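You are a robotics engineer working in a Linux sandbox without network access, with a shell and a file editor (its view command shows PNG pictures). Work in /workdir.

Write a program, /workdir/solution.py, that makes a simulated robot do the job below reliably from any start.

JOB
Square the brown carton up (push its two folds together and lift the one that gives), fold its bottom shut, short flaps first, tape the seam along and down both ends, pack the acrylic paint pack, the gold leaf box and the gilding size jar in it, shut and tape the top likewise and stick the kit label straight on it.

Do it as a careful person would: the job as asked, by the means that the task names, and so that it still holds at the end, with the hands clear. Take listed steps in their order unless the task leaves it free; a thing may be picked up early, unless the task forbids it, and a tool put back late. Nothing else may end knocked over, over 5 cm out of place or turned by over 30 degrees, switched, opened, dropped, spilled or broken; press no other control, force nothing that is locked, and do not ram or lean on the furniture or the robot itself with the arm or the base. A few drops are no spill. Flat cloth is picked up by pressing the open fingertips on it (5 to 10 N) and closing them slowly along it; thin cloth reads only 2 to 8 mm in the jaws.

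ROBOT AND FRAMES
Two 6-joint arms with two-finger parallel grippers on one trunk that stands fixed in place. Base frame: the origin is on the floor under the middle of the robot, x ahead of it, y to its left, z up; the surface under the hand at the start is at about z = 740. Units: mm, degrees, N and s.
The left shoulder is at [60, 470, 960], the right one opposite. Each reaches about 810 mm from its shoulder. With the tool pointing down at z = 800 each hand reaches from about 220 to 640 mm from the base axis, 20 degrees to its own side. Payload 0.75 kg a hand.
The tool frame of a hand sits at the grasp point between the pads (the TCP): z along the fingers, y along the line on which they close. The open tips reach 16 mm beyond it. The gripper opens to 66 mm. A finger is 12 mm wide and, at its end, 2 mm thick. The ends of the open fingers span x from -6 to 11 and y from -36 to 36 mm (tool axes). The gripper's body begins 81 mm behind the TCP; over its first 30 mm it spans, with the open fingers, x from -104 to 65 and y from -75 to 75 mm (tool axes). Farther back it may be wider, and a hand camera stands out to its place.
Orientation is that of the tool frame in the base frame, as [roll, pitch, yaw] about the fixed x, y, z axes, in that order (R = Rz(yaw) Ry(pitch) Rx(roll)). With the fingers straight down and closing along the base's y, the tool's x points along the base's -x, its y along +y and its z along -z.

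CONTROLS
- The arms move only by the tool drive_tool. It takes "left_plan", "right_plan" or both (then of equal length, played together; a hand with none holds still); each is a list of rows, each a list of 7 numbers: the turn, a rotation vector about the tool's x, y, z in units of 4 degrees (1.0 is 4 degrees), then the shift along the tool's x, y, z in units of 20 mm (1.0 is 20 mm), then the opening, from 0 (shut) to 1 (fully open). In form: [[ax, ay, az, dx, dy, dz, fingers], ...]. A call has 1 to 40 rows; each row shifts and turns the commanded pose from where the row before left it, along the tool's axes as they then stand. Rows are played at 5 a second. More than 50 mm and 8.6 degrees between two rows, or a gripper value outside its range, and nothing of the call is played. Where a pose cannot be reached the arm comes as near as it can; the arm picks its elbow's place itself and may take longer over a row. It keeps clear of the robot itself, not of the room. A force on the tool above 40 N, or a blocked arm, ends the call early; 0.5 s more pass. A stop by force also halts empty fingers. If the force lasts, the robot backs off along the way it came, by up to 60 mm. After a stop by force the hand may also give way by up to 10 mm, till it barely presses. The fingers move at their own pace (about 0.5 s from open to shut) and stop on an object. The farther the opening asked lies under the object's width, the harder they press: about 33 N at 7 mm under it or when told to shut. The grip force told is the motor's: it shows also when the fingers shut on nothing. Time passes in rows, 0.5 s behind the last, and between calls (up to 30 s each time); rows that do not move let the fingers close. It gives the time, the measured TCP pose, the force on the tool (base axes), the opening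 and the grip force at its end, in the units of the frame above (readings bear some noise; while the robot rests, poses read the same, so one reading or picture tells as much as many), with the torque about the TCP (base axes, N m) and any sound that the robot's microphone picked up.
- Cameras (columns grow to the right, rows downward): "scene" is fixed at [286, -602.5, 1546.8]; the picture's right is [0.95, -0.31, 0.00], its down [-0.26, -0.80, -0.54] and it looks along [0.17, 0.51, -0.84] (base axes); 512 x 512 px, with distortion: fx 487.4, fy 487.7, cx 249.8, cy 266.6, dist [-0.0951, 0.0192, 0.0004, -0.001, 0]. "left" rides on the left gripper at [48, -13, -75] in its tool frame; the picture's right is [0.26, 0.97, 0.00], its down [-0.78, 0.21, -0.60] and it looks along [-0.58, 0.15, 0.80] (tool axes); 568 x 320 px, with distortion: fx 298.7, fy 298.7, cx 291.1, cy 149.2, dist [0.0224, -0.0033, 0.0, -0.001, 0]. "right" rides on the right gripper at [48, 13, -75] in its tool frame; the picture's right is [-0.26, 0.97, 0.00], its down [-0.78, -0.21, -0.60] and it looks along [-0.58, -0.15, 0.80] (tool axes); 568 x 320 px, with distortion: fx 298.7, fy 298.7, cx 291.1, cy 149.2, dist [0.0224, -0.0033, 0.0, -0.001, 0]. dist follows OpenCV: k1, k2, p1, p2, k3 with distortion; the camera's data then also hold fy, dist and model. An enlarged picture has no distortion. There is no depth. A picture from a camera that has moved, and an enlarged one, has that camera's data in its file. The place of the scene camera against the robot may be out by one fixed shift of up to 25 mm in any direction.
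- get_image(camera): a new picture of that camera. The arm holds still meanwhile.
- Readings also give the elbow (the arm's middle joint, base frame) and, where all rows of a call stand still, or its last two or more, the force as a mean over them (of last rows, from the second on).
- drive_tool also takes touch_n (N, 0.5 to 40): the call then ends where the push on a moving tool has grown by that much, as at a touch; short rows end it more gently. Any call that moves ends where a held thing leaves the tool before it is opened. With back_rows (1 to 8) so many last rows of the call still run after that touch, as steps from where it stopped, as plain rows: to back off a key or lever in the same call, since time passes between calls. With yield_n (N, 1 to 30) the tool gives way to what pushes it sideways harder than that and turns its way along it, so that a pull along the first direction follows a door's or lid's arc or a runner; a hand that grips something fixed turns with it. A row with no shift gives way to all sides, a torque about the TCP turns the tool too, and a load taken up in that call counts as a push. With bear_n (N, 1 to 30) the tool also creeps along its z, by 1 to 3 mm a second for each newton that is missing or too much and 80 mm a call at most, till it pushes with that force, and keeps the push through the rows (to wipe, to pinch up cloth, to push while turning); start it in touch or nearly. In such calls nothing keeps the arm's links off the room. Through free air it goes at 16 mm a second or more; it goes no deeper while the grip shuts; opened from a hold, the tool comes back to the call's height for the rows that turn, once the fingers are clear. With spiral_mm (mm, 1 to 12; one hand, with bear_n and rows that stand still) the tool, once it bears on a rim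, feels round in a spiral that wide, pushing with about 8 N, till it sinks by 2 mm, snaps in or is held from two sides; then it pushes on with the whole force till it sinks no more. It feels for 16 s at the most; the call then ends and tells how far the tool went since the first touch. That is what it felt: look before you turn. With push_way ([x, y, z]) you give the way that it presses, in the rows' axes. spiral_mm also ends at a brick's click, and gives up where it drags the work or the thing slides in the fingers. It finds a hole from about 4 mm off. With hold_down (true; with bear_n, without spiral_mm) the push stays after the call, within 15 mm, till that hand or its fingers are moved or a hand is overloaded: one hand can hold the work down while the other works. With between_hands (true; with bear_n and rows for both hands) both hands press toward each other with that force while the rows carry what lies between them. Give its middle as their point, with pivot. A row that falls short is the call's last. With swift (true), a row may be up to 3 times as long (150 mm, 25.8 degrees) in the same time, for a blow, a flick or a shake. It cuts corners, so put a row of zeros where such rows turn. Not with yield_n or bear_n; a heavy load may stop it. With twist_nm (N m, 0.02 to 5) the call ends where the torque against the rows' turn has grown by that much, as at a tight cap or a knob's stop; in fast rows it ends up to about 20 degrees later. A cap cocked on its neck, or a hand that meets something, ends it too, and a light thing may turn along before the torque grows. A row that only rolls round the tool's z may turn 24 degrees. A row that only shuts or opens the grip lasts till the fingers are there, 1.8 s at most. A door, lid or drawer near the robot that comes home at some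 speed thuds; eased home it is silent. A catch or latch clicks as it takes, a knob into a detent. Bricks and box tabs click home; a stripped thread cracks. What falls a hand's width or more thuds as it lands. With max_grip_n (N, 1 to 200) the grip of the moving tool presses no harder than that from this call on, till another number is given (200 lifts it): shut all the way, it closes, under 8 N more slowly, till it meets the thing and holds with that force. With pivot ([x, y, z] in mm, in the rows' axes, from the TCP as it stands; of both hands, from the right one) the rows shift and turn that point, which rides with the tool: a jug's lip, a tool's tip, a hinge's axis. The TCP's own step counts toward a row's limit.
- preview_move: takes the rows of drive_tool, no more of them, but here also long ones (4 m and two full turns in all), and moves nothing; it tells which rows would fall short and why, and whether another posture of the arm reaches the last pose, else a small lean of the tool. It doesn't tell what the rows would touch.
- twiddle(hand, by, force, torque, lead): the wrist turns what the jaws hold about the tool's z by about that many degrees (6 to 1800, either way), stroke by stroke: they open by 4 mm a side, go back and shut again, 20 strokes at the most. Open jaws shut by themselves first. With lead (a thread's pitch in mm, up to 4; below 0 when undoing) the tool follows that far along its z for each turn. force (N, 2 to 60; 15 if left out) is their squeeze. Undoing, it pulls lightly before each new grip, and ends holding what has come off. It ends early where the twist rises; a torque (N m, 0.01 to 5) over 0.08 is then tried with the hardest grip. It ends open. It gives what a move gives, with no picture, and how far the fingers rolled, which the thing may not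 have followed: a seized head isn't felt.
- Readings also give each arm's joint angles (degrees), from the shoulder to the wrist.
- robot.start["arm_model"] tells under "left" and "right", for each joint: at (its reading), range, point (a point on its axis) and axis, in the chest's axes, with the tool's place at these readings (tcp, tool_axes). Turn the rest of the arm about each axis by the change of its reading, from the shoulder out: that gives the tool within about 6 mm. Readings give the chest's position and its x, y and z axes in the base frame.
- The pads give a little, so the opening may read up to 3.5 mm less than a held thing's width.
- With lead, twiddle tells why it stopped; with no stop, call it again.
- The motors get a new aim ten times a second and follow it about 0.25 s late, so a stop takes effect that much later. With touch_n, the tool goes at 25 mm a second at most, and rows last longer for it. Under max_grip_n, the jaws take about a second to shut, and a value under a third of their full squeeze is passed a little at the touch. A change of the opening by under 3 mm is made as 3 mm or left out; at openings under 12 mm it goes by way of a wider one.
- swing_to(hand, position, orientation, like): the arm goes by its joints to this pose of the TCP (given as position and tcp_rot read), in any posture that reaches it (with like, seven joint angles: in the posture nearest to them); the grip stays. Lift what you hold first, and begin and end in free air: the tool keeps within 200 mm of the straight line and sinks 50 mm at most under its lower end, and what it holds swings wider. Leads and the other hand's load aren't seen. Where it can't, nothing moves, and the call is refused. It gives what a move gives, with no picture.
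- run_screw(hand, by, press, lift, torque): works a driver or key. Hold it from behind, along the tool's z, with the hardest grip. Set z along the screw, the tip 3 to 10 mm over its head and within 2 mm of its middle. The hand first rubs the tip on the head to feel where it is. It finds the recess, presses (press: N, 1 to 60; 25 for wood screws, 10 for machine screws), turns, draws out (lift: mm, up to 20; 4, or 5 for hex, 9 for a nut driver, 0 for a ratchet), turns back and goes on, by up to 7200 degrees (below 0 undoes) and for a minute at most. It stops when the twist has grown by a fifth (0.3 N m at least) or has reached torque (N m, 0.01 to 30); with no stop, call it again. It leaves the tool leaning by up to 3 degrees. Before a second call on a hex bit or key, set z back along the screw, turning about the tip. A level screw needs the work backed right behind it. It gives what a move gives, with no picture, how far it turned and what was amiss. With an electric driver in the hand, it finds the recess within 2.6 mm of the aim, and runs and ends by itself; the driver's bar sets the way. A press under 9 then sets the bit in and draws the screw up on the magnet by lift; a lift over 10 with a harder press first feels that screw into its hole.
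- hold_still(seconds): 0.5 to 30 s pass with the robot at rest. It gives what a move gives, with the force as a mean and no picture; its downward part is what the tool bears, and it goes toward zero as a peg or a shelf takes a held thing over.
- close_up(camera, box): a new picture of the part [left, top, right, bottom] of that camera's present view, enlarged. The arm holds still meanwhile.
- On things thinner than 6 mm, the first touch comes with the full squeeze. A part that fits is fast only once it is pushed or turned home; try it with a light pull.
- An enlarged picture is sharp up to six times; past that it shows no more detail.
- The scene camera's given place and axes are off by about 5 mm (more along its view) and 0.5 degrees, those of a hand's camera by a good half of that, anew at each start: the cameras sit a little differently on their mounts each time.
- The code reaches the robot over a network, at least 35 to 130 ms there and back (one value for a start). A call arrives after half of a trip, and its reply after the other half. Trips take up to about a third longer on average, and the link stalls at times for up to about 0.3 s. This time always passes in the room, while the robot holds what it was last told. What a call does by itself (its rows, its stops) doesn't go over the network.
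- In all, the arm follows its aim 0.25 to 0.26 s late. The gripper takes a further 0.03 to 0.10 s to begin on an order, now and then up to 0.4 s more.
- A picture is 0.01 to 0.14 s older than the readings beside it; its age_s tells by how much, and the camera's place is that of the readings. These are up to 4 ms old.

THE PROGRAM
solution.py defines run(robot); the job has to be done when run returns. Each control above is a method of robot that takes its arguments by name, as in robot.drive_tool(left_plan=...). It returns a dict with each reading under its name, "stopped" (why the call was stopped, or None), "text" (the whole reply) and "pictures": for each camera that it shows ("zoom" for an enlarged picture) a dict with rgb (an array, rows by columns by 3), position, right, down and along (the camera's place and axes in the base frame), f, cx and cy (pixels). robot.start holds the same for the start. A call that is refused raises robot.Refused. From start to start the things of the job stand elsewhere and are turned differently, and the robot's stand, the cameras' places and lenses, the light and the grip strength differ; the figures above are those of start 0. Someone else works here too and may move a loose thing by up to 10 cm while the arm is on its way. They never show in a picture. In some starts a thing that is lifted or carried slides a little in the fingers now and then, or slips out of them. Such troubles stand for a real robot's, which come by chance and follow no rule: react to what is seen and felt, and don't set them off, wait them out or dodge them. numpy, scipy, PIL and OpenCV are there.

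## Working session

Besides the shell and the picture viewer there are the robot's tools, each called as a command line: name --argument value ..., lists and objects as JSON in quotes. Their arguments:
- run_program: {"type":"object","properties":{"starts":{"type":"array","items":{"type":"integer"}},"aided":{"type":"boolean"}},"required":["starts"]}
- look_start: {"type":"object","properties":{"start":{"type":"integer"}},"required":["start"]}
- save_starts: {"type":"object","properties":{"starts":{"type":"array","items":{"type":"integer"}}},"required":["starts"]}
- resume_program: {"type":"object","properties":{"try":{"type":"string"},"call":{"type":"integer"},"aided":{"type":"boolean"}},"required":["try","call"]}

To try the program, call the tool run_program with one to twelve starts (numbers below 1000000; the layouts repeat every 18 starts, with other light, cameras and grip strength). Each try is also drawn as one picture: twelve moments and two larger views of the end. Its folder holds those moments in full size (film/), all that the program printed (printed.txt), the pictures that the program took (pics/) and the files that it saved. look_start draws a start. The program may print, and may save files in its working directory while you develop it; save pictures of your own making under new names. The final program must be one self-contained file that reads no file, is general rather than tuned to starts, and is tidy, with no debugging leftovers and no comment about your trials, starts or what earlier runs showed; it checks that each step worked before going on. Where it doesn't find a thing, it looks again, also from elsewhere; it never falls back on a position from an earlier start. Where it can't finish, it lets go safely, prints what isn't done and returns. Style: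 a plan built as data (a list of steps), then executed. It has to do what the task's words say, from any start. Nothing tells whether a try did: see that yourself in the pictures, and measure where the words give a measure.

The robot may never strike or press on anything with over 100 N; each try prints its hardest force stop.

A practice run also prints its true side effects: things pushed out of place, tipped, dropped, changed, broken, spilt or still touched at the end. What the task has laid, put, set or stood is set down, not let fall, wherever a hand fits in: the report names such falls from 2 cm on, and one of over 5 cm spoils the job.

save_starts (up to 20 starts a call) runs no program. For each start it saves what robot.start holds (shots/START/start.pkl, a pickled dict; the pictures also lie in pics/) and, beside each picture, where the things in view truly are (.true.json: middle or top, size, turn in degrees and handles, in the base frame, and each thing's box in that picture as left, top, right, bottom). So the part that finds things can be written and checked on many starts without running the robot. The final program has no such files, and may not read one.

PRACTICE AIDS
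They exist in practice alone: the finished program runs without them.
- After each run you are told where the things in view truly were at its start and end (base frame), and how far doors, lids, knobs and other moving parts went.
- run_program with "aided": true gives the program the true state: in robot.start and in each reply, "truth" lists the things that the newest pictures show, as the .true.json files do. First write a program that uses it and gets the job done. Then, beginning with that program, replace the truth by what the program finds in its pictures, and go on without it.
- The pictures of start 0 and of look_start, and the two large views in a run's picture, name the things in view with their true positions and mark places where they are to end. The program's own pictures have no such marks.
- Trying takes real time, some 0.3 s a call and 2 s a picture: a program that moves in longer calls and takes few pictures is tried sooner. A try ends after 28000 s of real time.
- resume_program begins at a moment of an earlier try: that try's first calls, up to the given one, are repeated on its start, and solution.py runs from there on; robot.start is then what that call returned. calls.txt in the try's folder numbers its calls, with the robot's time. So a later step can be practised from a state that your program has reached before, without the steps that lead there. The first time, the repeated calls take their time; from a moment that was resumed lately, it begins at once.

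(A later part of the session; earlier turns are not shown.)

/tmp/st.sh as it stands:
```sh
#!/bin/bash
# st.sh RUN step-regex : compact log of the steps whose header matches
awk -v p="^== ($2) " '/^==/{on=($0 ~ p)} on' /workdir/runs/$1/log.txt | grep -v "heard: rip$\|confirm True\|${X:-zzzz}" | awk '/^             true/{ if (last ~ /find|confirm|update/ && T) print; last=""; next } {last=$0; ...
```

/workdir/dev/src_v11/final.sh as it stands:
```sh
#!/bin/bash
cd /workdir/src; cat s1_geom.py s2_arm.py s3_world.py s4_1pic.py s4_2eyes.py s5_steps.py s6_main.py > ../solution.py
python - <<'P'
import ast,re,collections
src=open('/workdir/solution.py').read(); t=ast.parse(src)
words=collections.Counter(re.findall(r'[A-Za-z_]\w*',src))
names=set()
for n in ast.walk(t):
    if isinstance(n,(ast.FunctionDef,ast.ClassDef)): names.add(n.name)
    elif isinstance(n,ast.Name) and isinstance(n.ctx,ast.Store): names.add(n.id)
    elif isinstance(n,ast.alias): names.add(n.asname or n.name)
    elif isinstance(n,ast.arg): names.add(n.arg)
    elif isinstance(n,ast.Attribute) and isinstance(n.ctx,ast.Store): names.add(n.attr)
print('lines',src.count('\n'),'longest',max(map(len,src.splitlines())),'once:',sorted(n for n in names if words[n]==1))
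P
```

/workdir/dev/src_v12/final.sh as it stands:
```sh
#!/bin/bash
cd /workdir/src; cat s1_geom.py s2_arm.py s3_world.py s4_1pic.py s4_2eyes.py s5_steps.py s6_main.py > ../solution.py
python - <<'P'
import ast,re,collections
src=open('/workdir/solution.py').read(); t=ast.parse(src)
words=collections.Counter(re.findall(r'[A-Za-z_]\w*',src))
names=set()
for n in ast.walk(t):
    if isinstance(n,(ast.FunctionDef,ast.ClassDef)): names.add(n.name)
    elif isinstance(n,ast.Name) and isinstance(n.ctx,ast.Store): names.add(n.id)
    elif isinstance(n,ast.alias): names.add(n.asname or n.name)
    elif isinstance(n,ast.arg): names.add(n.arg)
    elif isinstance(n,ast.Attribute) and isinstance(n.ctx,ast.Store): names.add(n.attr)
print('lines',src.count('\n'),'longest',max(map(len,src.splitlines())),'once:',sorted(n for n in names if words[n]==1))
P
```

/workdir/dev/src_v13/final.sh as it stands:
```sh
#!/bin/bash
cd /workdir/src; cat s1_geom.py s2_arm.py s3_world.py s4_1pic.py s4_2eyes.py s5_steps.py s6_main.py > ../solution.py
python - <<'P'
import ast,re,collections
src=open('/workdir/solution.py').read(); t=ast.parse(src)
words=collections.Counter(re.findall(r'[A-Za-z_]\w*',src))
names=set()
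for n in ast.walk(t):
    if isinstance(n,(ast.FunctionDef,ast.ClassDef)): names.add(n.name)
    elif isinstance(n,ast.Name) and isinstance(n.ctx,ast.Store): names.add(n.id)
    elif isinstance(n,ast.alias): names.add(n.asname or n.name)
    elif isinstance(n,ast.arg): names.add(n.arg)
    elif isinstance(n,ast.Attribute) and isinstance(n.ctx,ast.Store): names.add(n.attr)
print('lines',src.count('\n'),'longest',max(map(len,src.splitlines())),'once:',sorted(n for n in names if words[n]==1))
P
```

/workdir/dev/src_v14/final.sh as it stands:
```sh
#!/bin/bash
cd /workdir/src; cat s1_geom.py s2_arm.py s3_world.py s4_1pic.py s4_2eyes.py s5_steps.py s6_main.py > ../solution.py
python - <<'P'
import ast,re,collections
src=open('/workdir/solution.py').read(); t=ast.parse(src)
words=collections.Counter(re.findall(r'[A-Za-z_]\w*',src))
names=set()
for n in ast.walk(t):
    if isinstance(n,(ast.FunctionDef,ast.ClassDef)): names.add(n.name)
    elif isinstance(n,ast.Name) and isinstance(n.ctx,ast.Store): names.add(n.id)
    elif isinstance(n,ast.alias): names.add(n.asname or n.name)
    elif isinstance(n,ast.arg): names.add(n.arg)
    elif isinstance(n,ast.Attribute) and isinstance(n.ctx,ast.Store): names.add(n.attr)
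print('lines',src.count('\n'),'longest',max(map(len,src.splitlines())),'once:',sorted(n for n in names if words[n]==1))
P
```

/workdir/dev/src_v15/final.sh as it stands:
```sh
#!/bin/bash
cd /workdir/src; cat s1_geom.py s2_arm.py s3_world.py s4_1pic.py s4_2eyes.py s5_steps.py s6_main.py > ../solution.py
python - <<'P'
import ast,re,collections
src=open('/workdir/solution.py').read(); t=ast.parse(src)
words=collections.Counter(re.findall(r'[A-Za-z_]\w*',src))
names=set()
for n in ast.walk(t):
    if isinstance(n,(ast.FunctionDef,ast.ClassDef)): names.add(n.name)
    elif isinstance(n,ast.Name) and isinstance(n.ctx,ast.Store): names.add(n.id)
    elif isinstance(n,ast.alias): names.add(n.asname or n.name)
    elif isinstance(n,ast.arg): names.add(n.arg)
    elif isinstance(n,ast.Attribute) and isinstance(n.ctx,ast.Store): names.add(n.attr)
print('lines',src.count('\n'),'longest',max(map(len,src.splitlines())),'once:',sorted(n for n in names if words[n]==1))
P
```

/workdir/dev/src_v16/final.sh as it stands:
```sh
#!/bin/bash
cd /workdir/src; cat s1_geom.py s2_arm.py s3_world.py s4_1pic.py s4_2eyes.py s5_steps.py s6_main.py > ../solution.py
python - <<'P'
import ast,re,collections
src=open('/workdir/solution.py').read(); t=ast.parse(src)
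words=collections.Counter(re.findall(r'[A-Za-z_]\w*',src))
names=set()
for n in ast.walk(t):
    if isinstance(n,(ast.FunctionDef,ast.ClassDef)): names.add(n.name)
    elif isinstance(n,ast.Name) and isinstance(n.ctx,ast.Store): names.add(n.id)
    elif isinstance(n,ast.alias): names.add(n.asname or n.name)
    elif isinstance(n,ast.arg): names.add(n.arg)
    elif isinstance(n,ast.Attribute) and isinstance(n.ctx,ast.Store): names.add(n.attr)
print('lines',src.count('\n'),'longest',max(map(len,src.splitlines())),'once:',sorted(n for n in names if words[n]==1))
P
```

```bash
cd /workdir; /tmp/st.sh 121_start4026 '21|22' | head -120
```

```text
== 21 tape the top (call 647, t 1371)
 648 confirm False [124/173 d0.8 n1 p2] tape gun [483.4 -563.5] 9
 650 find None [220/283 d0.7 n6 p2] tape gun [484 -562.7] 8
 STOP stopped in row 6 (right hand): the held thing left the tool; the commanded pose is now the measured one
 665 lift r [461 -585 847] e[0 0 0] r0.0 F[0 0 3] w0.0
!! Setback at 'tape the top': a move was stopped: stopped in row 6 (right hand): the held thing left the tool; the commanded pose is now the measured 
 667 away r [419 -592 904] e[0.5 0.2 5.9] r1.0 F[4 -1 -4] w12.0
 668 away l [335 -128 946] e[-5.7 -14.4 44.6] r5.7 F[1 0 -6] w63.6
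 668 find None [135/159 d0.8 n2 p2] tape gun [477.9 -581.6] 3
== 21 tape the top (call 753, t 1514)
 753 find None [126/152 d0.8 n2 p1] tape gun [485.7 -562.2] 9
 755 confirm False [131/160 d0.9 n1 p2] tape gun [485.9 -563.9] 9
 757 find None [131/160 d0.9 n2 p2] tape gun [486 -564] 9
 772 lift r [461 -585 858] e[0.8 1.4 -0.7] r0.4 F[-1 0 -11] w21.7
 779 seat r [353 -325 992] e[0.3 -1.8 -0.5] r0.5 F[-5 -5 -6] w21.7
 780 round r [475 -322 977] e[-2.4 -3.8 0.9] r0.6 F[-8 -3 -4] w21.7
 782 update None [58/72 d1.3 n6 p2] up [371 -164.5 792.2] az 121.9 tilt 0 sh 92 fl [90 90 90 90] [90 90 90 90]
 784 in_hand [64/136 p3] [-2 -0.1 -0.3 -2.1 -0.2 0.3] nominal [-140 1 -36] seen [-135 0 -33] None
 heard: rip, rip, rip
 788 start r [443 -260 1030] e[0.8 -1.3 1] r1.1 F[3 -1 5] w21.7
 heard: rip, rip, rip
 789 roll r [395 -183 1032] e[2.6 -5 3.3] r1.4 F[-3 -6 2] w21.7
 790 away l [343 -117 896] e[-0 0.5 -5.7] r0.3 F[0 -1 -4] w61.2
 796 press l [389 -83 851] e[0.2 -0.2 -0.7] r0.3 F[-4 3 14] w0.0
 796 update None [86/104 d0.9 n2 p2] up [372 -163.6 792.2] az 120.2 tilt 0 sh 94 fl [90 90 90 90] [90 90 90 90]
 798 in_hand [73/112 p3] [0.9 -0.3 -3 -0.4 -2 0.9] nominal [-10 -1 14] seen [-7 -5 16] None
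 heard: rip, rip, rip, rip
 heard: rip, rip
 heard: snap
 804 finish r [295 -11 980] e[-3.5 -0.7 -2.5] r1.7 F[-2 16 -4] w22.5
 813 down r [462 -585 763] e[2.3 0.5 3] r0.7 F[-4 1 4] w21.7
 816 find None [88/94 d0.8 n1 p2] up [371.8 -164.7 792.2] az 120.9 tilt 0 sh 93 fl [90 90 90 90] [90 90 90 90]
 818 tape_shows True (4 calls)
 822 find None [196/209 d0.7 n1 p3] up [370.6 -165.4 792.2] az 121.1 tilt 0 sh 93 fl [90 90 90 90] [90 90 90 90]
== 22 have the tape gun in its place (call 825, t 1650)
```

View /workdir/v/a.jpg

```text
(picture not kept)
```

```bash
cd /workdir; /tmp/st.sh 121_start4032 '8|9' | head -120; cat runs/121_start4026/printed.txt | tail -20; cat runs/121_start4032/printed.txt | tail -20; ls runs/121_start4026
```

```text
== 8 tape the bottom (call 274, t 612)
 282 confirm False [98/132 d0.9 n1 p2] tape gun [461 -554.6] 36
 285 find None [204/255 d0.7 n6 p2] tape gun [460.4 -555.3] 35
 303 lift r [446 -587 857] e[-0.7 -0.3 -1.6] r0.5 F[-2 0 -11] w21.7
 310 seat r [380 -302 1064] e[-0.8 1.2 -2.7] r0.3 F[-7 -4 -8] w21.7
 311 round r [501 -286 1045] e[-3.7 0.5 -5.1] r0.4 F[-8 -3 -8] w21.7
 314 update None [129/149 d1.1 n2 p2] up [384.7 -142.4 866.5] az 126.8 tilt 0 sh 87 fl [90 90 90 90] [-1 -0 -1 0]
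 316 in_hand [113/166 p3] [-1.8 0.6 0.6 -0.8 0.5 0.7] nominal [-140 2 -35] seen [-136 2 -33] None
 heard: rip, rip
 320 start r [464 -234 1104] e[0.5 -4.3 0.4] r0.3 F[8 2 5] w21.7
 heard: rip, rip, rip
 321 roll r [410 -158 1106] e[3.4 -4.5 2.8] r0.7 F[-3 -6 1] w21.7
 322 away l [348 -102 974] e[-1.6 -0.3 -2.2] r0.5 F[-1 0 -6] w62.9
 329 press l [396 -59 927] e[0.8 0.2 0.7] r0.6 F[-2 1 13] w0.0
 329 update None [179/187 d0.8 n1 p2] up [382.7 -143.8 866.5] az 126.7 tilt 0 sh 88 fl [90 90 90 90] [-1 -0 0 0]
 331 in_hand [82/119 p3] [-0.4 0.3 0.8 0.6 0.3 0.9] nominal [-6 -4 14] seen [-6 -4 14] None
 heard: rip, rip, rip, rip
 heard: rip, rip
 heard: snap
 337 finish r [293 3 1055] e[0.6 -2.6 -3] r0.9 F[0 16 -1] w22.2
 heard: thud
 STOP stopped in row 17 (right hand): the held thing left the tool; the commanded pose is now the measured one
!! Setback at 'tape the bottom': a move was stopped: stopped in row 17 (right hand): the held thing left the tool; the commanded pose is now the measu
 342 away r [424 -607 905] e[2 -1.8 5.6] r1.0 F[-1 1 -6] w12.0
 343 away l [415 -18 1005] e[2.8 -3 32.9] r4.4 F[12 -10 0] w12.0
 343 find None [141/177 d0.8 n6 p2] tape gun [587.2 -562.1] 38
== 9 have the tape gun in its place (call 399, t 823)
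Setback at 'tape the top': a move was stopped: stopped in row 6 (right hand): the held thing left the tool; the commanded pose is now the measured one
Setback at 'tape the bottom': a move was stopped: stopped in row 17 (right hand): the held thing left the tool; the commanded pose is now the measured one
calls.txt
ck01.pkl
ck02.pkl
ck03.pkl
ck04.pkl
ck05.pkl
ck06.pkl
ck07.pkl
ck08.pkl
ck09.pkl
ck10.pkl
ck11.pkl
ck12.pkl
ck13.pkl
ck14.pkl
ck15.pkl
ck16.pkl
ck17.pkl
ck18.pkl
ck19.pkl
ck20.pkl
ck21.pkl
ck22.pkl
ck23.pkl
ck24.pkl
ck25.pkl
ck26.pkl
ck99.pkl
film
film.png
log.txt
look_0068_confirm.jpg
look_0073_confirm.jpg
look_0089_find.jpg
look_0095_confirm.jpg
look_0102_confirm.jpg
look_0113_find.jpg
look_0117_confirm.jpg
look_0125_confirm.jpg
look_0134_find.jpg
look_0141_confirm.jpg
look_0149_confirm.jpg
look_0160_find.jpg
look_0167_confirm.jpg
look_0172_confirm.jpg
look_0183_find.jpg
look_0200_confirm.jpg
look_0205_confirm.jpg
look_0215_find.jpg
look_0222_confirm.jpg
look_0225_find.jpg
look_0235_confirm.jpg
look_0240_confirm.jpg
look_0246_find.jpg
look_0259_confirm.jpg
look_0264_confirm.jpg
look_0272_update.jpg
look_0284_update.jpg
look_0298_find.jpg
look_0302_confirm.jpg
look_0309_confirm.jpg
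look_0327_update.jpg
look_0329_inhand.jpg
look_0339_update.jpg
look_0341_inhand.jpg
look_0358_find.jpg
look_0360_tape_shows.jpg
look_0364_find.jpg
look_0372_confirm.jpg
look_0378_confirm.jpg
look_0386_find.jpg
look_0402_confirm.jpg
look_0410_confirm.jpg
look_0420_find.jpg
look_0436_confirm.jpg
look_0442_confirm.jpg
look_0448_find.jpg
look_0453_confirm.jpg
look_0461_confirm.jpg
look_0467_find.jpg
look_0472_confirm.jpg
look_0478_confirm.jpg
look_0490_find.jpg
look_0492_item_shows.jpg
look_0497_confirm.jpg
look_0500_confirm.jpg
look_0512_find.jpg
look_0514_item_shows.jpg
look_0518_confirm.jpg
look_0525_confirm.jpg
look_0537_find.jpg
look_0539_item_shows.jpg
look_0544_confirm.jpg
look_0547_find.jpg
look_0552_confirm.jpg
look_0560_confirm.jpg
look_0571_find.jpg
look_0581_confirm.jpg
look_0587_confirm.jpg
look_0593_find.jpg
look_0606_confirm.jpg
look_0611_confirm.jpg
look_0619_update.jpg
look_0630_update.jpg
look_0644_find.jpg
look_0648_confirm.jpg
look_0650_find.jpg
look_0656_confirm.jpg
look_0660_confirm.jpg
look_0668_find.jpg
look_0670_find.jpg
look_0673_confirm.jpg
look_0680_confirm.jpg
look_0694_find.jpg
look_0696_find.jpg
look_0703_find.jpg
look_0711_confirm.jpg
look_0719_confirm.jpg
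look_0725_update.jpg
look_0736_update.jpg
look_0747_find.jpg
look_0750_find.jpg
look_0753_find.jpg
look_0755_confirm.jpg
look_0757_find.jpg
look_0760_confirm.jpg
look_0767_confirm.jpg
look_0782_update.jpg
look_0784_inhand.jpg
look_0796_update.jpg
look_0798_inhand.jpg
look_0816_find.jpg
look_0818_tape_shows.jpg
look_0822_find.jpg
look_0825_find.jpg
look_0828_find.jpg
look_0834_confirm.jpg
look_0839_confirm.jpg
look_0860_find.jpg
look_0863_label_skew.jpg
p0000.pkl
p0004.pkl
p0006.pkl
p0007.pkl
p0010.pkl
p0012.pkl
p0014.pkl
p0016.pkl
p0018.pkl
p0020.pkl
p0023.pkl
p0025.pkl
p0027.pkl
p0029.pkl
p0032.pkl
p0035.pkl
p0038.pkl
p0040.pkl
p0042.pkl
p0045.pkl
p0047.pkl
p0049.pkl
p0052.pkl
p0055.pkl
p0058.pkl
p0060.pkl
p0062.pkl
p0064.pkl
p0066.pkl
p0067.pkl
p0069.pkl
p0070.pkl
p0071.pkl
p0074.pkl
p0075.pkl
p0076.pkl
p0090.pkl
p0091.pkl
p0093.pkl
p0094.pkl
p0096.pkl
p0097.pkl
p0103.pkl
p0104.pkl
p0114.pkl
p0115.pkl
p0118.pkl
p0119.pkl
p0120.pkl
p0126.pkl
p0127.pkl
p0128.pkl
p0135.pkl
p0136.pkl
p0137.pkl
p0142.pkl
p0143.pkl
p0144.pkl
p0150.pkl
p0151.pkl
p0152.pkl
p0161.pkl
p0162.pkl
p0163.pkl
p0168.pkl
p0169.pkl
p0170.pkl
p0173.pkl
p0174.pkl
p0175.pkl
p0184.pkl
p0185.pkl
p0186.pkl
p0190.pkl
p0194.pkl
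p0195.pkl
p0201.pkl
p0202.pkl
p0203.pkl
p0206.pkl
p0207.pkl
p0208.pkl
p0216.pkl
p0217.pkl
p0218.pkl
p0223.pkl
p0224.pkl
p0225.pkl
p0226.pkl
p0227.pkl
p0228.pkl
p0230.pkl
p0232.pkl
p0233.pkl
p0236.pkl
p0237.pkl
p0238.pkl
p0241.pkl
p0242.pkl
p0243.pkl
p0247.pkl
p0248.pkl
p0249.pkl
p0251.pkl
p0253.pkl
p0254.pkl
p0260.pkl
p0261.pkl
p0262.pkl
p0265.pkl
p0266.pkl
p0267.pkl
p0273.pkl
p0274.pkl
p0275.pkl
p0285.pkl
p0286.pkl
p0287.pkl
p0299.pkl
p0300.pkl
p0301.pkl
p0303.pkl
p0304.pkl
p0310.pkl
p0311.pkl
p0328.pkl
p0329.pkl
p0330.pkl
p0331.pkl
p0332.pkl
p0340.pkl
p0341.pkl
p0342.pkl
p0343.pkl
p0344.pkl
p0359.pkl
p0360.pkl
p0362.pkl
p0364.pkl
p0365.pkl
p0366.pkl
p0367.pkl
p0373.pkl
p0374.pkl
p0375.pkl
p0379.pkl
p0380.pkl
p0381.pkl
p0387.pkl
p0388.pkl
p0389.pkl
p0393.pkl
p0395.pkl
p0396.pkl
p0403.pkl
p0404.pkl
p0405.pkl
p0411.pkl
p0412.pkl
p0413.pkl
p0421.pkl
p0422.pkl
p0423.pkl
p0427.pkl
p0431.pkl
p0432.pkl
p0437.pkl
p0438.pkl
p0439.pkl
p0443.pkl
p0444.pkl
p0445.pkl
p0449.pkl
p0450.pkl
p0451.pkl
p0454.pkl
p0455.pkl
p0456.pkl
p0462.pkl
p0463.pkl
p0464.pkl
p0468.pkl
p0469.pkl
p0470.pkl
p0473.pkl
p0474.pkl
p0479.pkl
p0480.pkl
p0491.pkl
p0492.pkl
p0494.pkl
p0498.pkl
p0499.pkl
p0501.pkl
p0502.pkl
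p0513.pkl
p0514.pkl
p0516.pkl
p0519.pkl
p0520.pkl
p0526.pkl
p0527.pkl
p0538.pkl
p0539.pkl
p0541.pkl
p0545.pkl
p0546.pkl
p0547.pkl
p0548.pkl
p0549.pkl
p0550.pkl
p0553.pkl
p0554.pkl
p0555.pkl
p0561.pkl
p0562.pkl
p0563.pkl
p0572.pkl
p0573.pkl
p0574.pkl
p0576.pkl
p0578.pkl
p0579.pkl
p0582.pkl
p0583.pkl
p0584.pkl
p0588.pkl
p0589.pkl
p0590.pkl
p0594.pkl
p0595.pkl
p0596.pkl
p0598.pkl
p0600.pkl
p0601.pkl
p0607.pkl
p0608.pkl
p0609.pkl
p0612.pkl
p0613.pkl
p0614.pkl
p0620.pkl
p0621.pkl
p0622.pkl
p0631.pkl
p0632.pkl
p0633.pkl
p0645.pkl
p0646.pkl
p0647.pkl
p0649.pkl
p0650.pkl
p0651.pkl
p0652.pkl
p0654.pkl
p0655.pkl
p0657.pkl
p0658.pkl
p0661.pkl
p0662.pkl
p0669.pkl
p0670.pkl
p0671.pkl
p0672.pkl
p0674.pkl
p0675.pkl
p0681.pkl
p0682.pkl
p0695.pkl
p0696.pkl
p0697.pkl
p0698.pkl
p0700.pkl
p0702.pkl
p0703.pkl
p0704.pkl
p0705.pkl
p0706.pkl
p0712.pkl
p0713.pkl
p0714.pkl
p0720.pkl
p0721.pkl
p0722.pkl
p0726.pkl
p0727.pkl
p0728.pkl
p0737.pkl
p0738.pkl
p0739.pkl
p0748.pkl
p0749.pkl
p0750.pkl
p0751.pkl
p0752.pkl
p0753.pkl
p0754.pkl
p0756.pkl
p0757.pkl
p0758.pkl
p0759.pkl
p0761.pkl
p0762.pkl
p0768.pkl
p0769.pkl
p0783.pkl
p0784.pkl
p0785.pkl
p0786.pkl
p0787.pkl
p0797.pkl
p0798.pkl
p0799.pkl
p0800.pkl
p0801.pkl
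p0817.pkl
p0818.pkl
p0820.pkl
p0822.pkl
p0823.pkl
p0824.pkl
p0825.pkl
p0826.pkl
p0827.pkl
p0828.pkl
p0829.pkl
p0830.pkl
p0831.pkl
p0835.pkl
p0836.pkl
p0837.pkl
p0840.pkl
p0841.pkl
p0842.pkl
p0861.pkl
p0862.pkl
p0863.pkl
p0867.pkl
pics
printed.txt
snap_0666_setback.jpg
solution.py
start.pkl
```

```bash
cd /workdir; src/final.sh; diff solution.py dev/final_v4.py && echo same; wc solution.py; sed -n 1,420p solution.py
```

```text
lines 3031 longest 118 once: ['__getitem__']
same
  3031  16158 136446 solution.py
"""Erect the brown carton, pack the kit, tape the carton shut and label it.

Lengths are in mm, angles in degrees, forces in N. Poses are 4x4 matrices in the base frame.
A hand's frame has the tool's axes and sits between the fingertips. PLAN, at the end of the
file, lists the steps; run() works through it.
"""
import itertools
import math
from contextlib import suppress
from copy import copy
from dataclasses import dataclass, field, replace
from functools import cache, partial
from typing import Callable, NamedTuple

import cv2
import numpy as np
from scipy.sparse.csgraph import dijkstra
from scipy.spatial.transform import Rotation


class Trouble(Exception):
    """Something did not go as planned."""


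class Refusal(Trouble):
    """The robot has refused a call."""


class NoWay(Trouble):
    """An arm cannot get to where it is wanted."""


def require(condition, complaint):
    if not condition:
        raise Trouble(complaint)


# ---------------------------------------------------------------------------- geometry

X, Y, Z = np.eye(3)
NOWHERE = np.zeros(3)


def vec(*values):
    return np.array(values, float)


def unit(v):
    return v / np.linalg.norm(v, axis=-1, keepdims=True)


def wrap(degrees, period=360):
    return (degrees + period / 2) % period - period / 2


def sin(degrees):
    return np.sin(np.radians(degrees))


def cos(degrees):
    return np.cos(np.radians(degrees))


def azimuth(v):
    return np.degrees(np.arctan2(v[1], v[0]))


def shift(x=0.0, y=0.0, z=0.0):
    pose = np.eye(4)
    pose[:3, 3] = x, y, z
    return pose


def spin(axis, degrees):
    """Turn about a coordinate axis; an array of angles gives an array of poses."""
    i, j = (axis + 1) % 3, (axis + 2) % 3
    pose = np.zeros(np.shape(degrees) + (4, 4))
    pose[..., axis, axis] = pose[..., 3, 3] = 1
    pose[..., i, i] = pose[..., j, j] = cos(degrees)
    pose[..., j, i] = sin(degrees)
    pose[..., i, j] = -pose[..., j, i]
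    return pose


rot_x, rot_y, rot_z = (partial(spin, axis) for axis in range(3))


def nudge(values):
    """Pose from a shift and a rotation vector."""
    pose = shift(*values[:3])
    pose[:3, :3] = Rotation.from_rotvec(values[3:6], degrees=True).as_matrix()
    return pose


def turn_of(pose):
    return Rotation.from_matrix(pose[..., :3, :3]).as_rotvec(degrees=True)


def origin(pose):
    return pose[..., :3, 3]


def heading(pose):
    return azimuth(pose[:3, 0])


def invert(pose):
    return np.linalg.inv(pose)


def place(pose, points):
    return np.asarray(points, float) @ np.swapaxes(pose[..., :3, :3], -1, -2) + (
        origin(pose) if pose.ndim == 2 else origin(pose)[..., None, :])


def blend(first, last, shares):
    """Poses on the straight way from one pose to another."""
    poses = np.tile(first, (len(shares), 1, 1))
    turns = np.outer(shares, turn_of(invert(first) @ last))
    poses[:, :3, :3] = first[:3, :3] @ Rotation.from_rotvec(turns, degrees=True).as_matrix()
    poses[:, :3, 3] += np.outer(shares, origin(last) - origin(first))
    return poses


def aim(toward, dip, roll=0.0):
    """A hand pointing to an azimuth and `dip` below level; with no roll its jaws open sideways
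    and its camera is underneath."""
    return rot_z(toward) @ rot_y(dip + 90) @ rot_z(roll)


def back(distance):
    return shift(z=-distance)


class Box(NamedTuple):
    """A box or, if it is round, the cylinder about its z axis."""
    pose: np.ndarray
    half: np.ndarray
    colour: str = ""
    is_round: bool = False

    def moved(self, motion):
        return self._replace(pose=motion @ self.pose)

    def distance(self, points):
        local = np.abs((points - origin(self.pose)) @ self.pose[:3, :3])
        if self.is_round:
            local[..., 0], local[..., 1] = np.hypot(local[..., 0], local[..., 1]), 0
        over = local - self.half
        return np.linalg.norm(np.maximum(over, 0), axis=-1) + np.minimum(over.max(-1), 0)

    def dots(self, spacing):
        """A grid of points that fills the box."""
        axes = [np.linspace(-h, h, 2 + int(2 * h / spacing)) for h in self.half]
        local = np.stack(np.meshgrid(*axes), -1).reshape(-1, 3)
        if self.is_round:
            local[:, :2] /= np.maximum(np.hypot(*local[:, :2].T) / self.half[0], 1)[:, None]
        return place(self.pose, local)


def box_between(low, high, colour="", is_round=False):
    low, high = vec(*low), vec(*high)
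    return Box(shift(*(low + high) / 2), (high - low) / 2, colour, is_round)


def drum(centre, radius, height, colour):
    return Box(shift(*centre), vec(radius, radius, height / 2), colour, True)


def gaps(balls, boxes, far=60.0):
    """Least gap between each set of balls (x, y, z, radius) and the boxes, up to `far`."""
    flat = balls.reshape(-1, 4)
    least = np.full(len(flat), far)
    for box in boxes:
        reach = np.abs(box.pose[:3, :3]) @ box.half + far
        near = (np.abs(flat[:, :3] - origin(box.pose)) - flat[:, 3:] < reach).all(1)
        if near.any():
            least[near] = np.minimum(least[near], box.distance(flat[near, :3]) - flat[near, 3])
    return least.reshape(balls.shape[:-1]).min(-1)


def ball_gaps(first, second):
    """Least gap between two sets of balls, row by row."""
    apart = np.linalg.norm(first[..., :, None, :3] - second[..., None, :, :3], axis=-1)
    return (apart - first[..., :, None, 3] - second[..., None, :, 3]).min((-1, -2))


def as_balls(points, radius=0.0):
    return np.concatenate([points, np.full(points.shape[:-1] + (1,), radius)], -1)


def place_balls(pose, balls):
    points = place(pose, balls[:, :3])
    return np.concatenate([points, np.broadcast_to(balls[:, 3:], points.shape[:-1] + (1,))], -1)


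# ---------------------------------------------------------------------------- the arms

TIP, PADS = 16.0, 14.0                          # fingertips beyond the TCP, and beyond the pads' middle
JAWS = 66.0
ELBOW, FOREARM, HAND = vec(59.55, 0, 300), 300.0, 199.8 + TIP
JOINT_LOW, JOINT_HIGH = vec(-175, -104, 2, -175, -105, -175), vec(175, 70, 178, 175, 126, 175)
JOINT_AXIS = (2, 1, 1, 2, 1, 2)
JOINT_SWEEP = vec(9, 9, 7, 3.5, 3.5, 2)         # mm that the arm moves for a degree
SAG = vec(0, .145, .125, .5, .35, 0)            # degrees per N m of the arm's own weight
GIVE = vec(.66, .115, .126, .4, .7, 2.7)        # degrees per N m of load
FRICTION = vec(.18, .65, .4, .12, .12, .25)     # degrees by which a joint trails
MASSES = ((1, .79, (41.7, 0, 210)), (2, .32, (0, 0, 105)), (3, .41, (0, 0, -45)),
          (4, .12, (0, 0, 45)), (5, .85, (-12, 0, 105 - HAND)))

UPPER_ARM_BALLS = np.array([(0, 0, z, 48) for z in range(0, 300, 55)] + [(45, 0, 300, 62)], float)
FOREARM_BALLS = np.array([(0, 0, z, 38) for z in range(50, 280, 45)] + [(0, 0, 300, 45)], float)
PALM_BALLS = np.array(
    [(x, y, -100, 16) for x in (-16, 16) for y in np.linspace(-61, 61, 7)]
    + [(50, y, -94, 17) for y in (-12, 12)]
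    + [(x, y, z, 19) for x, z in ((-86, -116), (-64, -128), (-42, -136)) for y in (-6, 6)]
    + [(0, 0, z, 42) for z in (-140, -175)], float)
FINGER_BALLS = np.array(
    [(x, 2, -2, 3) for x in (-4, 6)] + [(x, 5, -16, 5) for x in (-7, 8)]
    + [(x, 9, -33, 7) for x in (-11, 11)] + [(x, 12, -50, 9) for x in (-14, 0, 14)]
    + [(x, 16, -72, 12) for x in (-16, 0, 16)], float)


@dataclass
class Load:
    """What a hand holds, in the hand's frame."""
    balls: np.ndarray = field(default_factory=lambda: np.zeros((0, 4)))
    weight: float = 0.0
    centre: np.ndarray = field(default_factory=NOWHERE.copy)
    contact: np.ndarray = field(default_factory=NOWHERE.copy)    # where pushes act


class Arm:
    """Kinematics of one arm, and the orders that bring its soft joints to where they are wanted.

    A row is six true joint angles, the opening of the jaws and the force to push with.
    """

    def __init__(self, name):
        self.name = name
        self.side = 1 if name == "left" else -1
        self.shoulder = vec(60, 470 * self.side, 960)
        self.sense = vec(-self.side, 1, 1, -self.side, 1, -self.side)
        self.offsets = np.zeros(6)      # true joint angles less those read
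        self.read = np.zeros(6)
        self.width = JAWS
        self.row = np.zeros(10)         # the row last aimed at
        self.ordered = np.zeros(6)      # the joint angles last ordered for it
        self.trail = np.zeros(6)        # which way each joint went last
        self.trim = np.zeros(6)         # a correction of the orders that holds near one place
        self.trimmed_at = np.zeros(6)
        self.load = Load()

    @property
    def joints(self):
        return self.read + self.offsets

    @property
    def pose(self):
        return self.hand(self.joints)

    @property
    def target(self):
        return self.hand(self.row[:6])

    @property
    def miss(self):
        """From where the hand is to where it is aimed."""
        return origin(self.target) - origin(self.pose)

    @property
    def push(self):
        return self.row[7:]

    @property
    def is_free(self):
        return not self.push.any() and not self.load.weight

    def links(self, joints):
        """The frame behind each joint; the last is the hand's."""
        steps = (shift(*self.shoulder), shift(), shift(*ELBOW), shift(z=FOREARM), shift(),
                 shift(z=HAND))
        frames, frame = [], np.eye(4)
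        for i, step in enumerate(steps):
            frame = frame @ step @ spin(JOINT_AXIS[i], self.sense[i] * joints[..., i])
            frames.append(frame)
        return np.stack(frames, -3)

    def hand(self, joints):
        return self.links(joints)[..., 5, :, :]

    def axes(self, links):
        return np.stack([self.sense[i] * links[..., i, :3, a]
                         for i, a in enumerate(JOINT_AXIS)], -2)

    def solve(self, poses):
        """Joint angles for the poses, wrist bent forward and wrist flipped; NaN out of reach."""
        reach = origin(poses) - HAND * poses[..., :3, 2] - self.shoulder
        span, upper = np.linalg.norm(reach, axis=-1), np.linalg.norm(ELBOW)
        crank = np.degrees(math.atan2(ELBOW[0], ELBOW[2]))
        with np.errstate(invalid="ignore"):
            bend = np.arccos((span ** 2 - upper ** 2 - FOREARM ** 2) / (2 * upper * FOREARM))
            rise = np.arccos((upper ** 2 + span ** 2 - FOREARM ** 2) / (2 * upper * span))
        waist = azimuth(reach.T)
        lean = np.degrees(np.arccos(reach[..., 2] / span) - rise) - crank
        elbow = np.degrees(bend) + crank
        wrist = np.swapaxes(rot_z(waist) @ rot_y(lean + elbow), -1, -2) @ poses
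        joints = self.sense * np.stack([
            waist, lean, elbow, azimuth(wrist[..., :2, 2].T),
            np.degrees(np.arccos(np.clip(wrist[..., 2, 2], -1, 1))),
            azimuth((wrist[..., 2, :2] * (-1, 1)).T)], -1)
        return np.stack([joints, wrap(joints * (1, 1, 1, 1, -1, 1) + (0, 0, 0, 180, 0, 180))])

    def follow(self, poses, start):
        """Joint angles along a row of poses, each nearest to the one before."""
        path = []
        for pair in np.swapaxes(self.solve(poses), 0, 1):
            steps = wrap(pair - start)
            start = start + steps[np.argmin(np.abs(steps).sum(1))]
            path.append(start)

    def balls(self, joints, grip, load=None):
        """The arm as balls: upper arm first, then forearm and palm, then fingers, then the load."""
        links = self.links(joints)
        parts = [place_balls(links[..., link, :, :], balls) for link, balls in
                 ((1, UPPER_ARM_BALLS), (2, FOREARM_BALLS), (5, PALM_BALLS))]
        opened = shift() + np.multiply.outer(grip * JAWS / 2, shift(y=1) - shift())
        parts += [place_balls(links[..., 5, :, :] @ np.diag([1, side, 1, 1]) @ opened, FINGER_BALLS)
                  for side in (1, -1)]
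        parts.append(place_balls(links[..., 5, :, :], (load or self.load).balls))
        return np.concatenate(parts, -2)

    def body(self, load=None):
        return self.balls(self.joints, self.width / JAWS, load)

    def torques(self, links, point, force):
        arms = (point[..., None, :] - origin(links)) / 1000
        return (np.cross(self.axes(links), arms) * force[..., None, :]).sum(-1)

    def orders_for(self, rows):
        """Joint angles to order for the rows, allowing for weight, friction, load and push."""
        joints, links = rows[:, :6], self.links(rows[:, :6])
        trails = []
        for step in np.diff(joints, axis=0, prepend=self.row[None, :6]):
            self.trail = np.clip(self.trail + step / .15, -1, 1)
            trails.append(self.trail)
        self.row = rows[-1].copy()

        def torques(link, point, force):
            return self.torques(links, place(links[:, link], [point])[:, 0], force)

        weight = sum(torques(link, point, 9.81 * mass * Z) * (np.arange(6) <= link)
                     for link, mass, point in MASSES)
        load = (torques(5, self.load.contact, rows[:, 7:])
                + torques(5, self.load.centre, self.load.weight * Z))
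        return joints - self.offsets + SAG * weight + GIVE * load + FRICTION * trails + self.trim_for(joints)

    def trim_for(self, joints):
        return np.multiply.outer(np.interp(sweep(joints - self.trimmed_at), (120, 300), (1, 0)), self.trim)

    def take_reading(self, reply):
        self.width = reply[self.name + "_gripper_width"]
        self.read = np.delete(reply[self.name + "_joint angles"], 2)
        pose = shift(*reply[self.name + "_position"])
        pose[:3, :3] = Rotation.from_euler(
            "xyz", reply[self.name + "_tcp_rot"], degrees=True).as_matrix()
        finer = self.follow((pose @ shift(z=TIP))[None], self.read)[0]
        if np.abs(finer - self.read).max() < .3:
            self.read = finer

    def start_afresh(self):
        """Take the place where the arm stands as its aim."""
        self.row = np.r_[self.joints, self.row[6], NOWHERE]
        self.ordered = self.read.copy()
        self.trim = np.zeros(6)


# ---------------------------------------------------------------------------- tracks and routes

FIRST_FOREARM_BALL = len(UPPER_ARM_BALLS)
FIRST_FINGER_BALL = FIRST_FOREARM_BALL + len(FOREARM_BALLS) + len(PALM_BALLS)
FAIR, AMPLE = 4.5, 12.0     # degrees or mm to spare that count as fair, and as plenty
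ROUTE_GAP, IN_THE_WAY = 22.0, 13.0
AT_A_PINCH = -2.0       # the least to spare for a move that has to follow on one already made
BENT = 11.0             # least bend of the wrist at which it follows rows well
CEILING = 1450.0        # for a hand on a detour


class Key(NamedTuple):
    """A pose for a hand to go to, with its opening and push there and the speed on the way."""
    pose: np.ndarray
    grip: float
    push: np.ndarray = NOWHERE
    pace: float = 20.0      # mm a row
    rows: int = 1           # rows at the least


class Leg(NamedTuple):
    name: str
    arm: Arm
    stretches: list         # for each key, the rows from the key before up to it

    def reversed(self):
        return self._replace(stretches=[rows[::-1] for rows in self.stretches[::-1]])


class Track:
    """A hand's way through named legs of keys, solved for the joints.

    `spare` is the least that the way keeps from joint limits and from obstacles.
    """

    def __init__(self, arm, legs, room, start=None, load=None, may_flip=True):
        self.arm, self.load, self.spans = arm, load or Load(), {}
        last = next(iter(legs.values()))[0]
        if start is not None:
            last = Key(arm.hand(start[:6]), start[6], start[7:])
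        poses, extras = [last.pose], [np.r_[last.grip, last.push]]
        for name, keys in legs.items():
```

run_program --starts '[4038,4039,4040,4041,4042,4043,4044,4045,4046,4047,4048,4049]'

```text
start 4038: the program ran to its end; ended at 1643 s after 871 calls; force stops 0; side effects: none; picture: runs/122_start4038/film.png
truly, at the start (base frame, mm): brown carton middle [460.0, -75.0, 742.0], turned -90.0 degrees; acrylic paint pack middle [429.0, 318.0, 754.0], turned 0.0 degrees; brown carton inside top [415.0, -75.0, 818.0], turned -90.0 degrees; gold leaf box middle [557.0, 266.0, 756.0], turned -24.0 degrees; gilding size jar middle [459.0, 165.0, 760.0], turned -56.0 degrees; kit label middle [555.0, 140.0, 815.0], turned -90.0 degrees; brown carton left bottom flap middle [375.0, -45.0, 748.0], turned to 0.0 degrees (shut 90.0, open 0.0); brown carton front bottom flap middle [371.0, -75.0, 742.0], turned to 0.0 degrees (shut 90.0, open 0.0); brown carton left wall middle [460.0, -45.0, 748.0], turned to 2.0 degrees (shut 90.0, open 0.0); brown carton back bottom flap middle [371.0, -225.0, 751.0], turned to 0.0 degrees (shut 90.0, open 0.0); brown carton right bottom flap middle [375.0, -255.0, 744.0], turned to -0.0 degrees (shut 90.0, open 0.0); brown carton back wall middle [460.0, -225.0, 751.0], turned to 178.0 degrees (shut 90.0, open 0.0); label feeder middle [581.0, 140.0, 777.0], turned -90.0 degrees; brown carton right wall middle [460.0, -255.0, 744.0], turned to 2.0 degrees (shut 90.0, open 0.0); brown carton left top flap middle [545.0, -45.0, 748.0], turned to 0.0 degrees (shut 90.0, open 0.0); brown carton front top flap middle [549.0, -75.0, 742.0], turned to 0.0 degrees (shut 90.0, open 0.0)
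truly, at the end (base frame, mm): brown carton middle [434.0, -122.0, 792.0], turned -58.0 degrees; kit label middle [339.0, -183.0, 845.0], turned -149.0 degrees; red tape gun middle [486.0, -462.0, 769.0], turned 15.0 degrees; brown carton right top flap middle [406.0, -225.0, 839.0], turned to 89.9 degrees (shut 90.0, open 0.0); brown carton right wall middle [427.0, -256.0, 792.0], turned to 87.5 degrees (shut 90.0, open 0.0); brown carton back top flap middle [339.0, -189.0, 843.0], turned to 90.2 degrees (shut 90.0, open 0.0); brown carton back wall middle [307.0, -209.0, 792.0], turned to 92.5 degrees (shut 90.0, open 0.0)
truly, parts that move: brown carton left bottom flap turns from 90 (shut) to 0 (open) degrees: 0 at the start, 0 to 117.2 on the way, 89.7 at the end; brown carton front bottom flap turns from 90 (shut) to 0 (open) degrees: 0 at the start, 0 to 90.3 on the way, 90 at the end; brown carton left wall turns from 90 (shut) to 0 (open) degrees: 2 at the start, 2 to 132.9 on the way, 87.5 at the end; brown carton back bottom flap turns from 90 (shut) to 0 (open) degrees: 0 at the start, 0 to 90.3 on the way, 90 at the end; brown carton right bottom flap turns from 90 (shut) to 0 (open) degrees: -0 at the start, -0 to 126.6 on the way, 89.7 at the end; brown carton back wall turns from 90 (shut) to 0 (open) degrees: 178 at the start, 47.1 to 178 on the way, 92.5 at the end; brown carton right wall turns from 90 (shut) to 0 (open) degrees: 2 at the start, 2 to 132.9 on the way, 87.5 at the end; brown carton left top flap turns from 90 (shut) to 0 (open) degrees: 0 at the start, -54.6 to 122.4 on the way, 89.9 at the end
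Setback at 'tape the bottom': a move was stopped: stopped in row 39 (right hand): the held thing left the tool; the commanded pose is now the measured one
Setback at 'draw it over for taping': it has not worked
Setback at 'fold the short top flaps': it has not worked

start 4039: the program ran to its end; ended at 1609 s after 618 calls; force stops 0; side effects: none; picture: runs/122_start4039/film.png
truly, at the start (base frame, mm): acrylic paint pack middle [398.0, 305.0, 754.0], turned -95.0 degrees; brown carton inside top [478.0, -11.0, 818.0], turned -97.0 degrees; gold leaf box middle [350.0, 167.0, 756.0], turned -64.0 degrees; gilding size jar middle [547.0, 320.0, 760.0], turned -120.0 degrees; kit label middle [585.0, 182.0, 815.0], turned -67.0 degrees; brown carton back bottom flap middle [415.0, -154.0, 751.0], turned to 0.0 degrees (shut 90.0, open 0.0); brown carton front bottom flap middle [434.0, -5.0, 742.0], turned to 0.0 degrees (shut 90.0, open 0.0); brown carton left bottom flap middle [441.0, 24.0, 748.0], turned to 0.0 degrees (shut 90.0, open 0.0); brown carton back wall middle [503.0, -165.0, 751.0], turned to 178.0 degrees (shut 90.0, open 0.0); brown carton right wall middle [499.0, -195.0, 744.0], turned to 2.0 degrees (shut 90.0, open 0.0); brown carton left wall middle [526.0, 14.0, 748.0], turned to 2.0 degrees (shut 90.0, open 0.0); label feeder middle [609.0, 193.0, 777.0], turned -67.0 degrees; brown carton back top flap middle [591.0, -176.0, 751.0], turned to 0.0 degrees (shut 90.0, open 0.0); brown carton front top flap middle [610.0, -27.0, 742.0], turned to 0.0 degrees (shut 90.0, open 0.0); brown carton left top flap middle [610.0, 3.0, 748.0], turned to 0.0 degrees (shut 90.0, open 0.0); red tape gun middle [497.0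, -381.0, 769.0], turned -1.0 degrees
truly, at the end (base frame, mm): brown carton middle [317.0, -191.0, 866.0], turned -55.0 degrees; acrylic paint pack middle [398.0, 305.0, 754.0], turned -95.0 degrees; brown carton inside top [380.0, -147.0, 911.0], turned -55.0 degrees; gold leaf box middle [326.0, 460.0, 756.0], turned 90.0 degrees; gilding size jar middle [547.0, 320.0, 760.0], turned -120.0 degrees; kit label middle [585.0, 182.0, 815.0], turned -67.0 degrees; red tape gun middle [475.0, -429.0, 786.0], turned 1.0 degrees
truly, parts that move: brown carton back bottom flap turns from 90 (shut) to 0 (open) degrees: 0 at the start, 0 to 90.3 on the way, 90.3 at the end; brown carton front bottom flap turns from 90 (shut) to 0 (open) degrees: 0 at the start, -0.2 to 90.3 on the way, 90.3 at the end; brown carton left bottom flap turns from 90 (shut) to 0 (open) degrees: 0 at the start, 0 to 120.9 on the way, 90 at the end; brown carton back wall turns from 90 (shut) to 0 (open) degrees: 178 at the start, 46.8 to 178 on the way, 92.6 at the end; brown carton right wall turns from 90 (shut) to 0 (open) degrees: 2 at the start, 2 to 133.2 on the way, 87.4 at the end; brown carton left wall turns from 90 (shut) to 0 (open) degrees: 2 at the start, 2 to 133.2 on the way, 87.4 at the end; brown carton back top flap turns from 90 (shut) to 0 (open) degrees: 0 at the start, -1.4 to 2.4 on the way, 0.3 at the end; brown carton front top flap turns from 90 (shut) to 0 (open) degrees: 0 at the start, -2.1 to 0.8 on the way, -0.1 at the end
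Setback at 'tape the bottom': a move was stopped: stopped in row 8 (right hand): the held thing left the tool; the commanded pose is now the measured one
Setback at 'have the tape gun in its place': cannot find the tape gun
Setback at 'have the tape gun in its place': cannot find the tape gun
Setback at 'have the tape gun in its place': cannot find the tape gun
Setback at 'have the tape gun in its place': cannot find the tape gun
Setback at 'have the tape gun in its place': cannot find the tape gun
Setback at 'have the tape gun in its place': cannot find the tape gun
Not done: have the tape gun in its place
Not done: stand it bottom up
Not done: fold the short bottom flaps
Not done: fold the long bottom flaps
Not done: tape the bottom
Not done: have the tape gun in its place
Not done: lay it on its side
Not done: stand it top up
Not done: spread the long flaps
Not done: spread the short flaps
Not done: pack the acrylic paint pack
Not done: pack the gold leaf box
Not done: pack the gilding size jar
Not done: have the tape gun in its place
Not done: draw it over for taping
Not done: fold the short top flaps
Not done: fold the long top flaps
Not done: tape the top
Not done: have the tape gun in its place
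Not done: make room for the label
Not done: stick the label on
Not done: take the hands clear

start 4040: the program ran to its end; ended at 1672 s after 855 calls; force stops 0; side effects: none; picture: runs/122_start4040/film.png
truly, at the start (base frame, mm): brown carton middle [460.0, -75.0, 742.0], turned -90.0 degrees; acrylic paint pack middle [429.0, 278.0, 754.0], turned -23.0 degrees; brown carton inside top [415.0, -75.0, 818.0], turned -90.0 degrees; gold leaf box middle [326.0, 116.0, 756.0], turned -108.0 degrees; gilding size jar middle [459.0, 153.0, 760.0], turned -18.0 degrees; kit label middle [555.0, 140.0, 815.0], turned -90.0 degrees; brown carton left bottom flap middle [375.0, -45.0, 748.0], turned to 0.0 degrees (shut 90.0, open 0.0); brown carton front bottom flap middle [371.0, -75.0, 742.0], turned to 0.0 degrees (shut 90.0, open 0.0); brown carton back bottom flap middle [371.0, -225.0, 751.0], turned to 0.0 degrees (shut 90.0, open 0.0); brown carton left wall middle [460.0, -45.0, 748.0], turned to 2.0 degrees (shut 90.0, open 0.0); brown carton right bottom flap middle [375.0, -255.0, 744.0], turned to -0.0 degrees (shut 90.0, open 0.0); brown carton back wall middle [460.0, -225.0, 751.0], turned to 178.0 degrees (shut 90.0, open 0.0); brown carton right wall middle [460.0, -255.0, 744.0], turned to 2.0 degrees (shut 90.0, open 0.0); label feeder middle [581.0, 140.0, 777.0], turned -90.0 degrees; brown carton left top flap middle [545.0, -45.0, 748.0], turned to 0.0 degrees (shut 90.0, open 0.0); brown carton front top flap middle [549.0, -75.0, 742.0], turned to 0.0 degrees (shut 90.0, open 0.0)
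truly, at the end (base frame, mm): brown carton middle [434.0, -121.0, 792.0], turned -58.0 degrees; kit label middle [343.0, -178.0, 845.0], turned -148.0 degrees
truly, parts that move: brown carton left bottom flap turns from 90 (shut) to 0 (open) degrees: 0 at the start, 0 to 123.6 on the way, 89.7 at the end; brown carton front bottom flap turns from 90 (shut) to 0 (open) degrees: 0 at the start, 0 to 90.3 on the way, 89.9 at the end; brown carton back bottom flap turns from 90 (shut) to 0 (open) degrees: 0 at the start, -1.6 to 90.3 on the way, 90 at the end; brown carton left wall turns from 90 (shut) to 0 (open) degrees: 2 at the start, 2 to 132.5 on the way, 87.5 at the end; brown carton right bottom flap turns from 90 (shut) to 0 (open) degrees: -0 at the start, -0 to 127.6 on the way, 89.7 at the end; brown carton back wall turns from 90 (shut) to 0 (open) degrees: 178 at the start, 47.5 to 178 on the way, 92.5 at the end; brown carton right wall turns from 90 (shut) to 0 (open) degrees: 2 at the start, 2 to 132.5 on the way, 87.5 at the end; brown carton left top flap turns from 90 (shut) to 0 (open) degrees: 0 at the start, -61.6 to 122 on the way, 89.9 at the end

start 4041: the program ran to its end; ended at 1751 s after 903 calls; force stops 0; side effects: none; picture: runs/122_start4041/film.png
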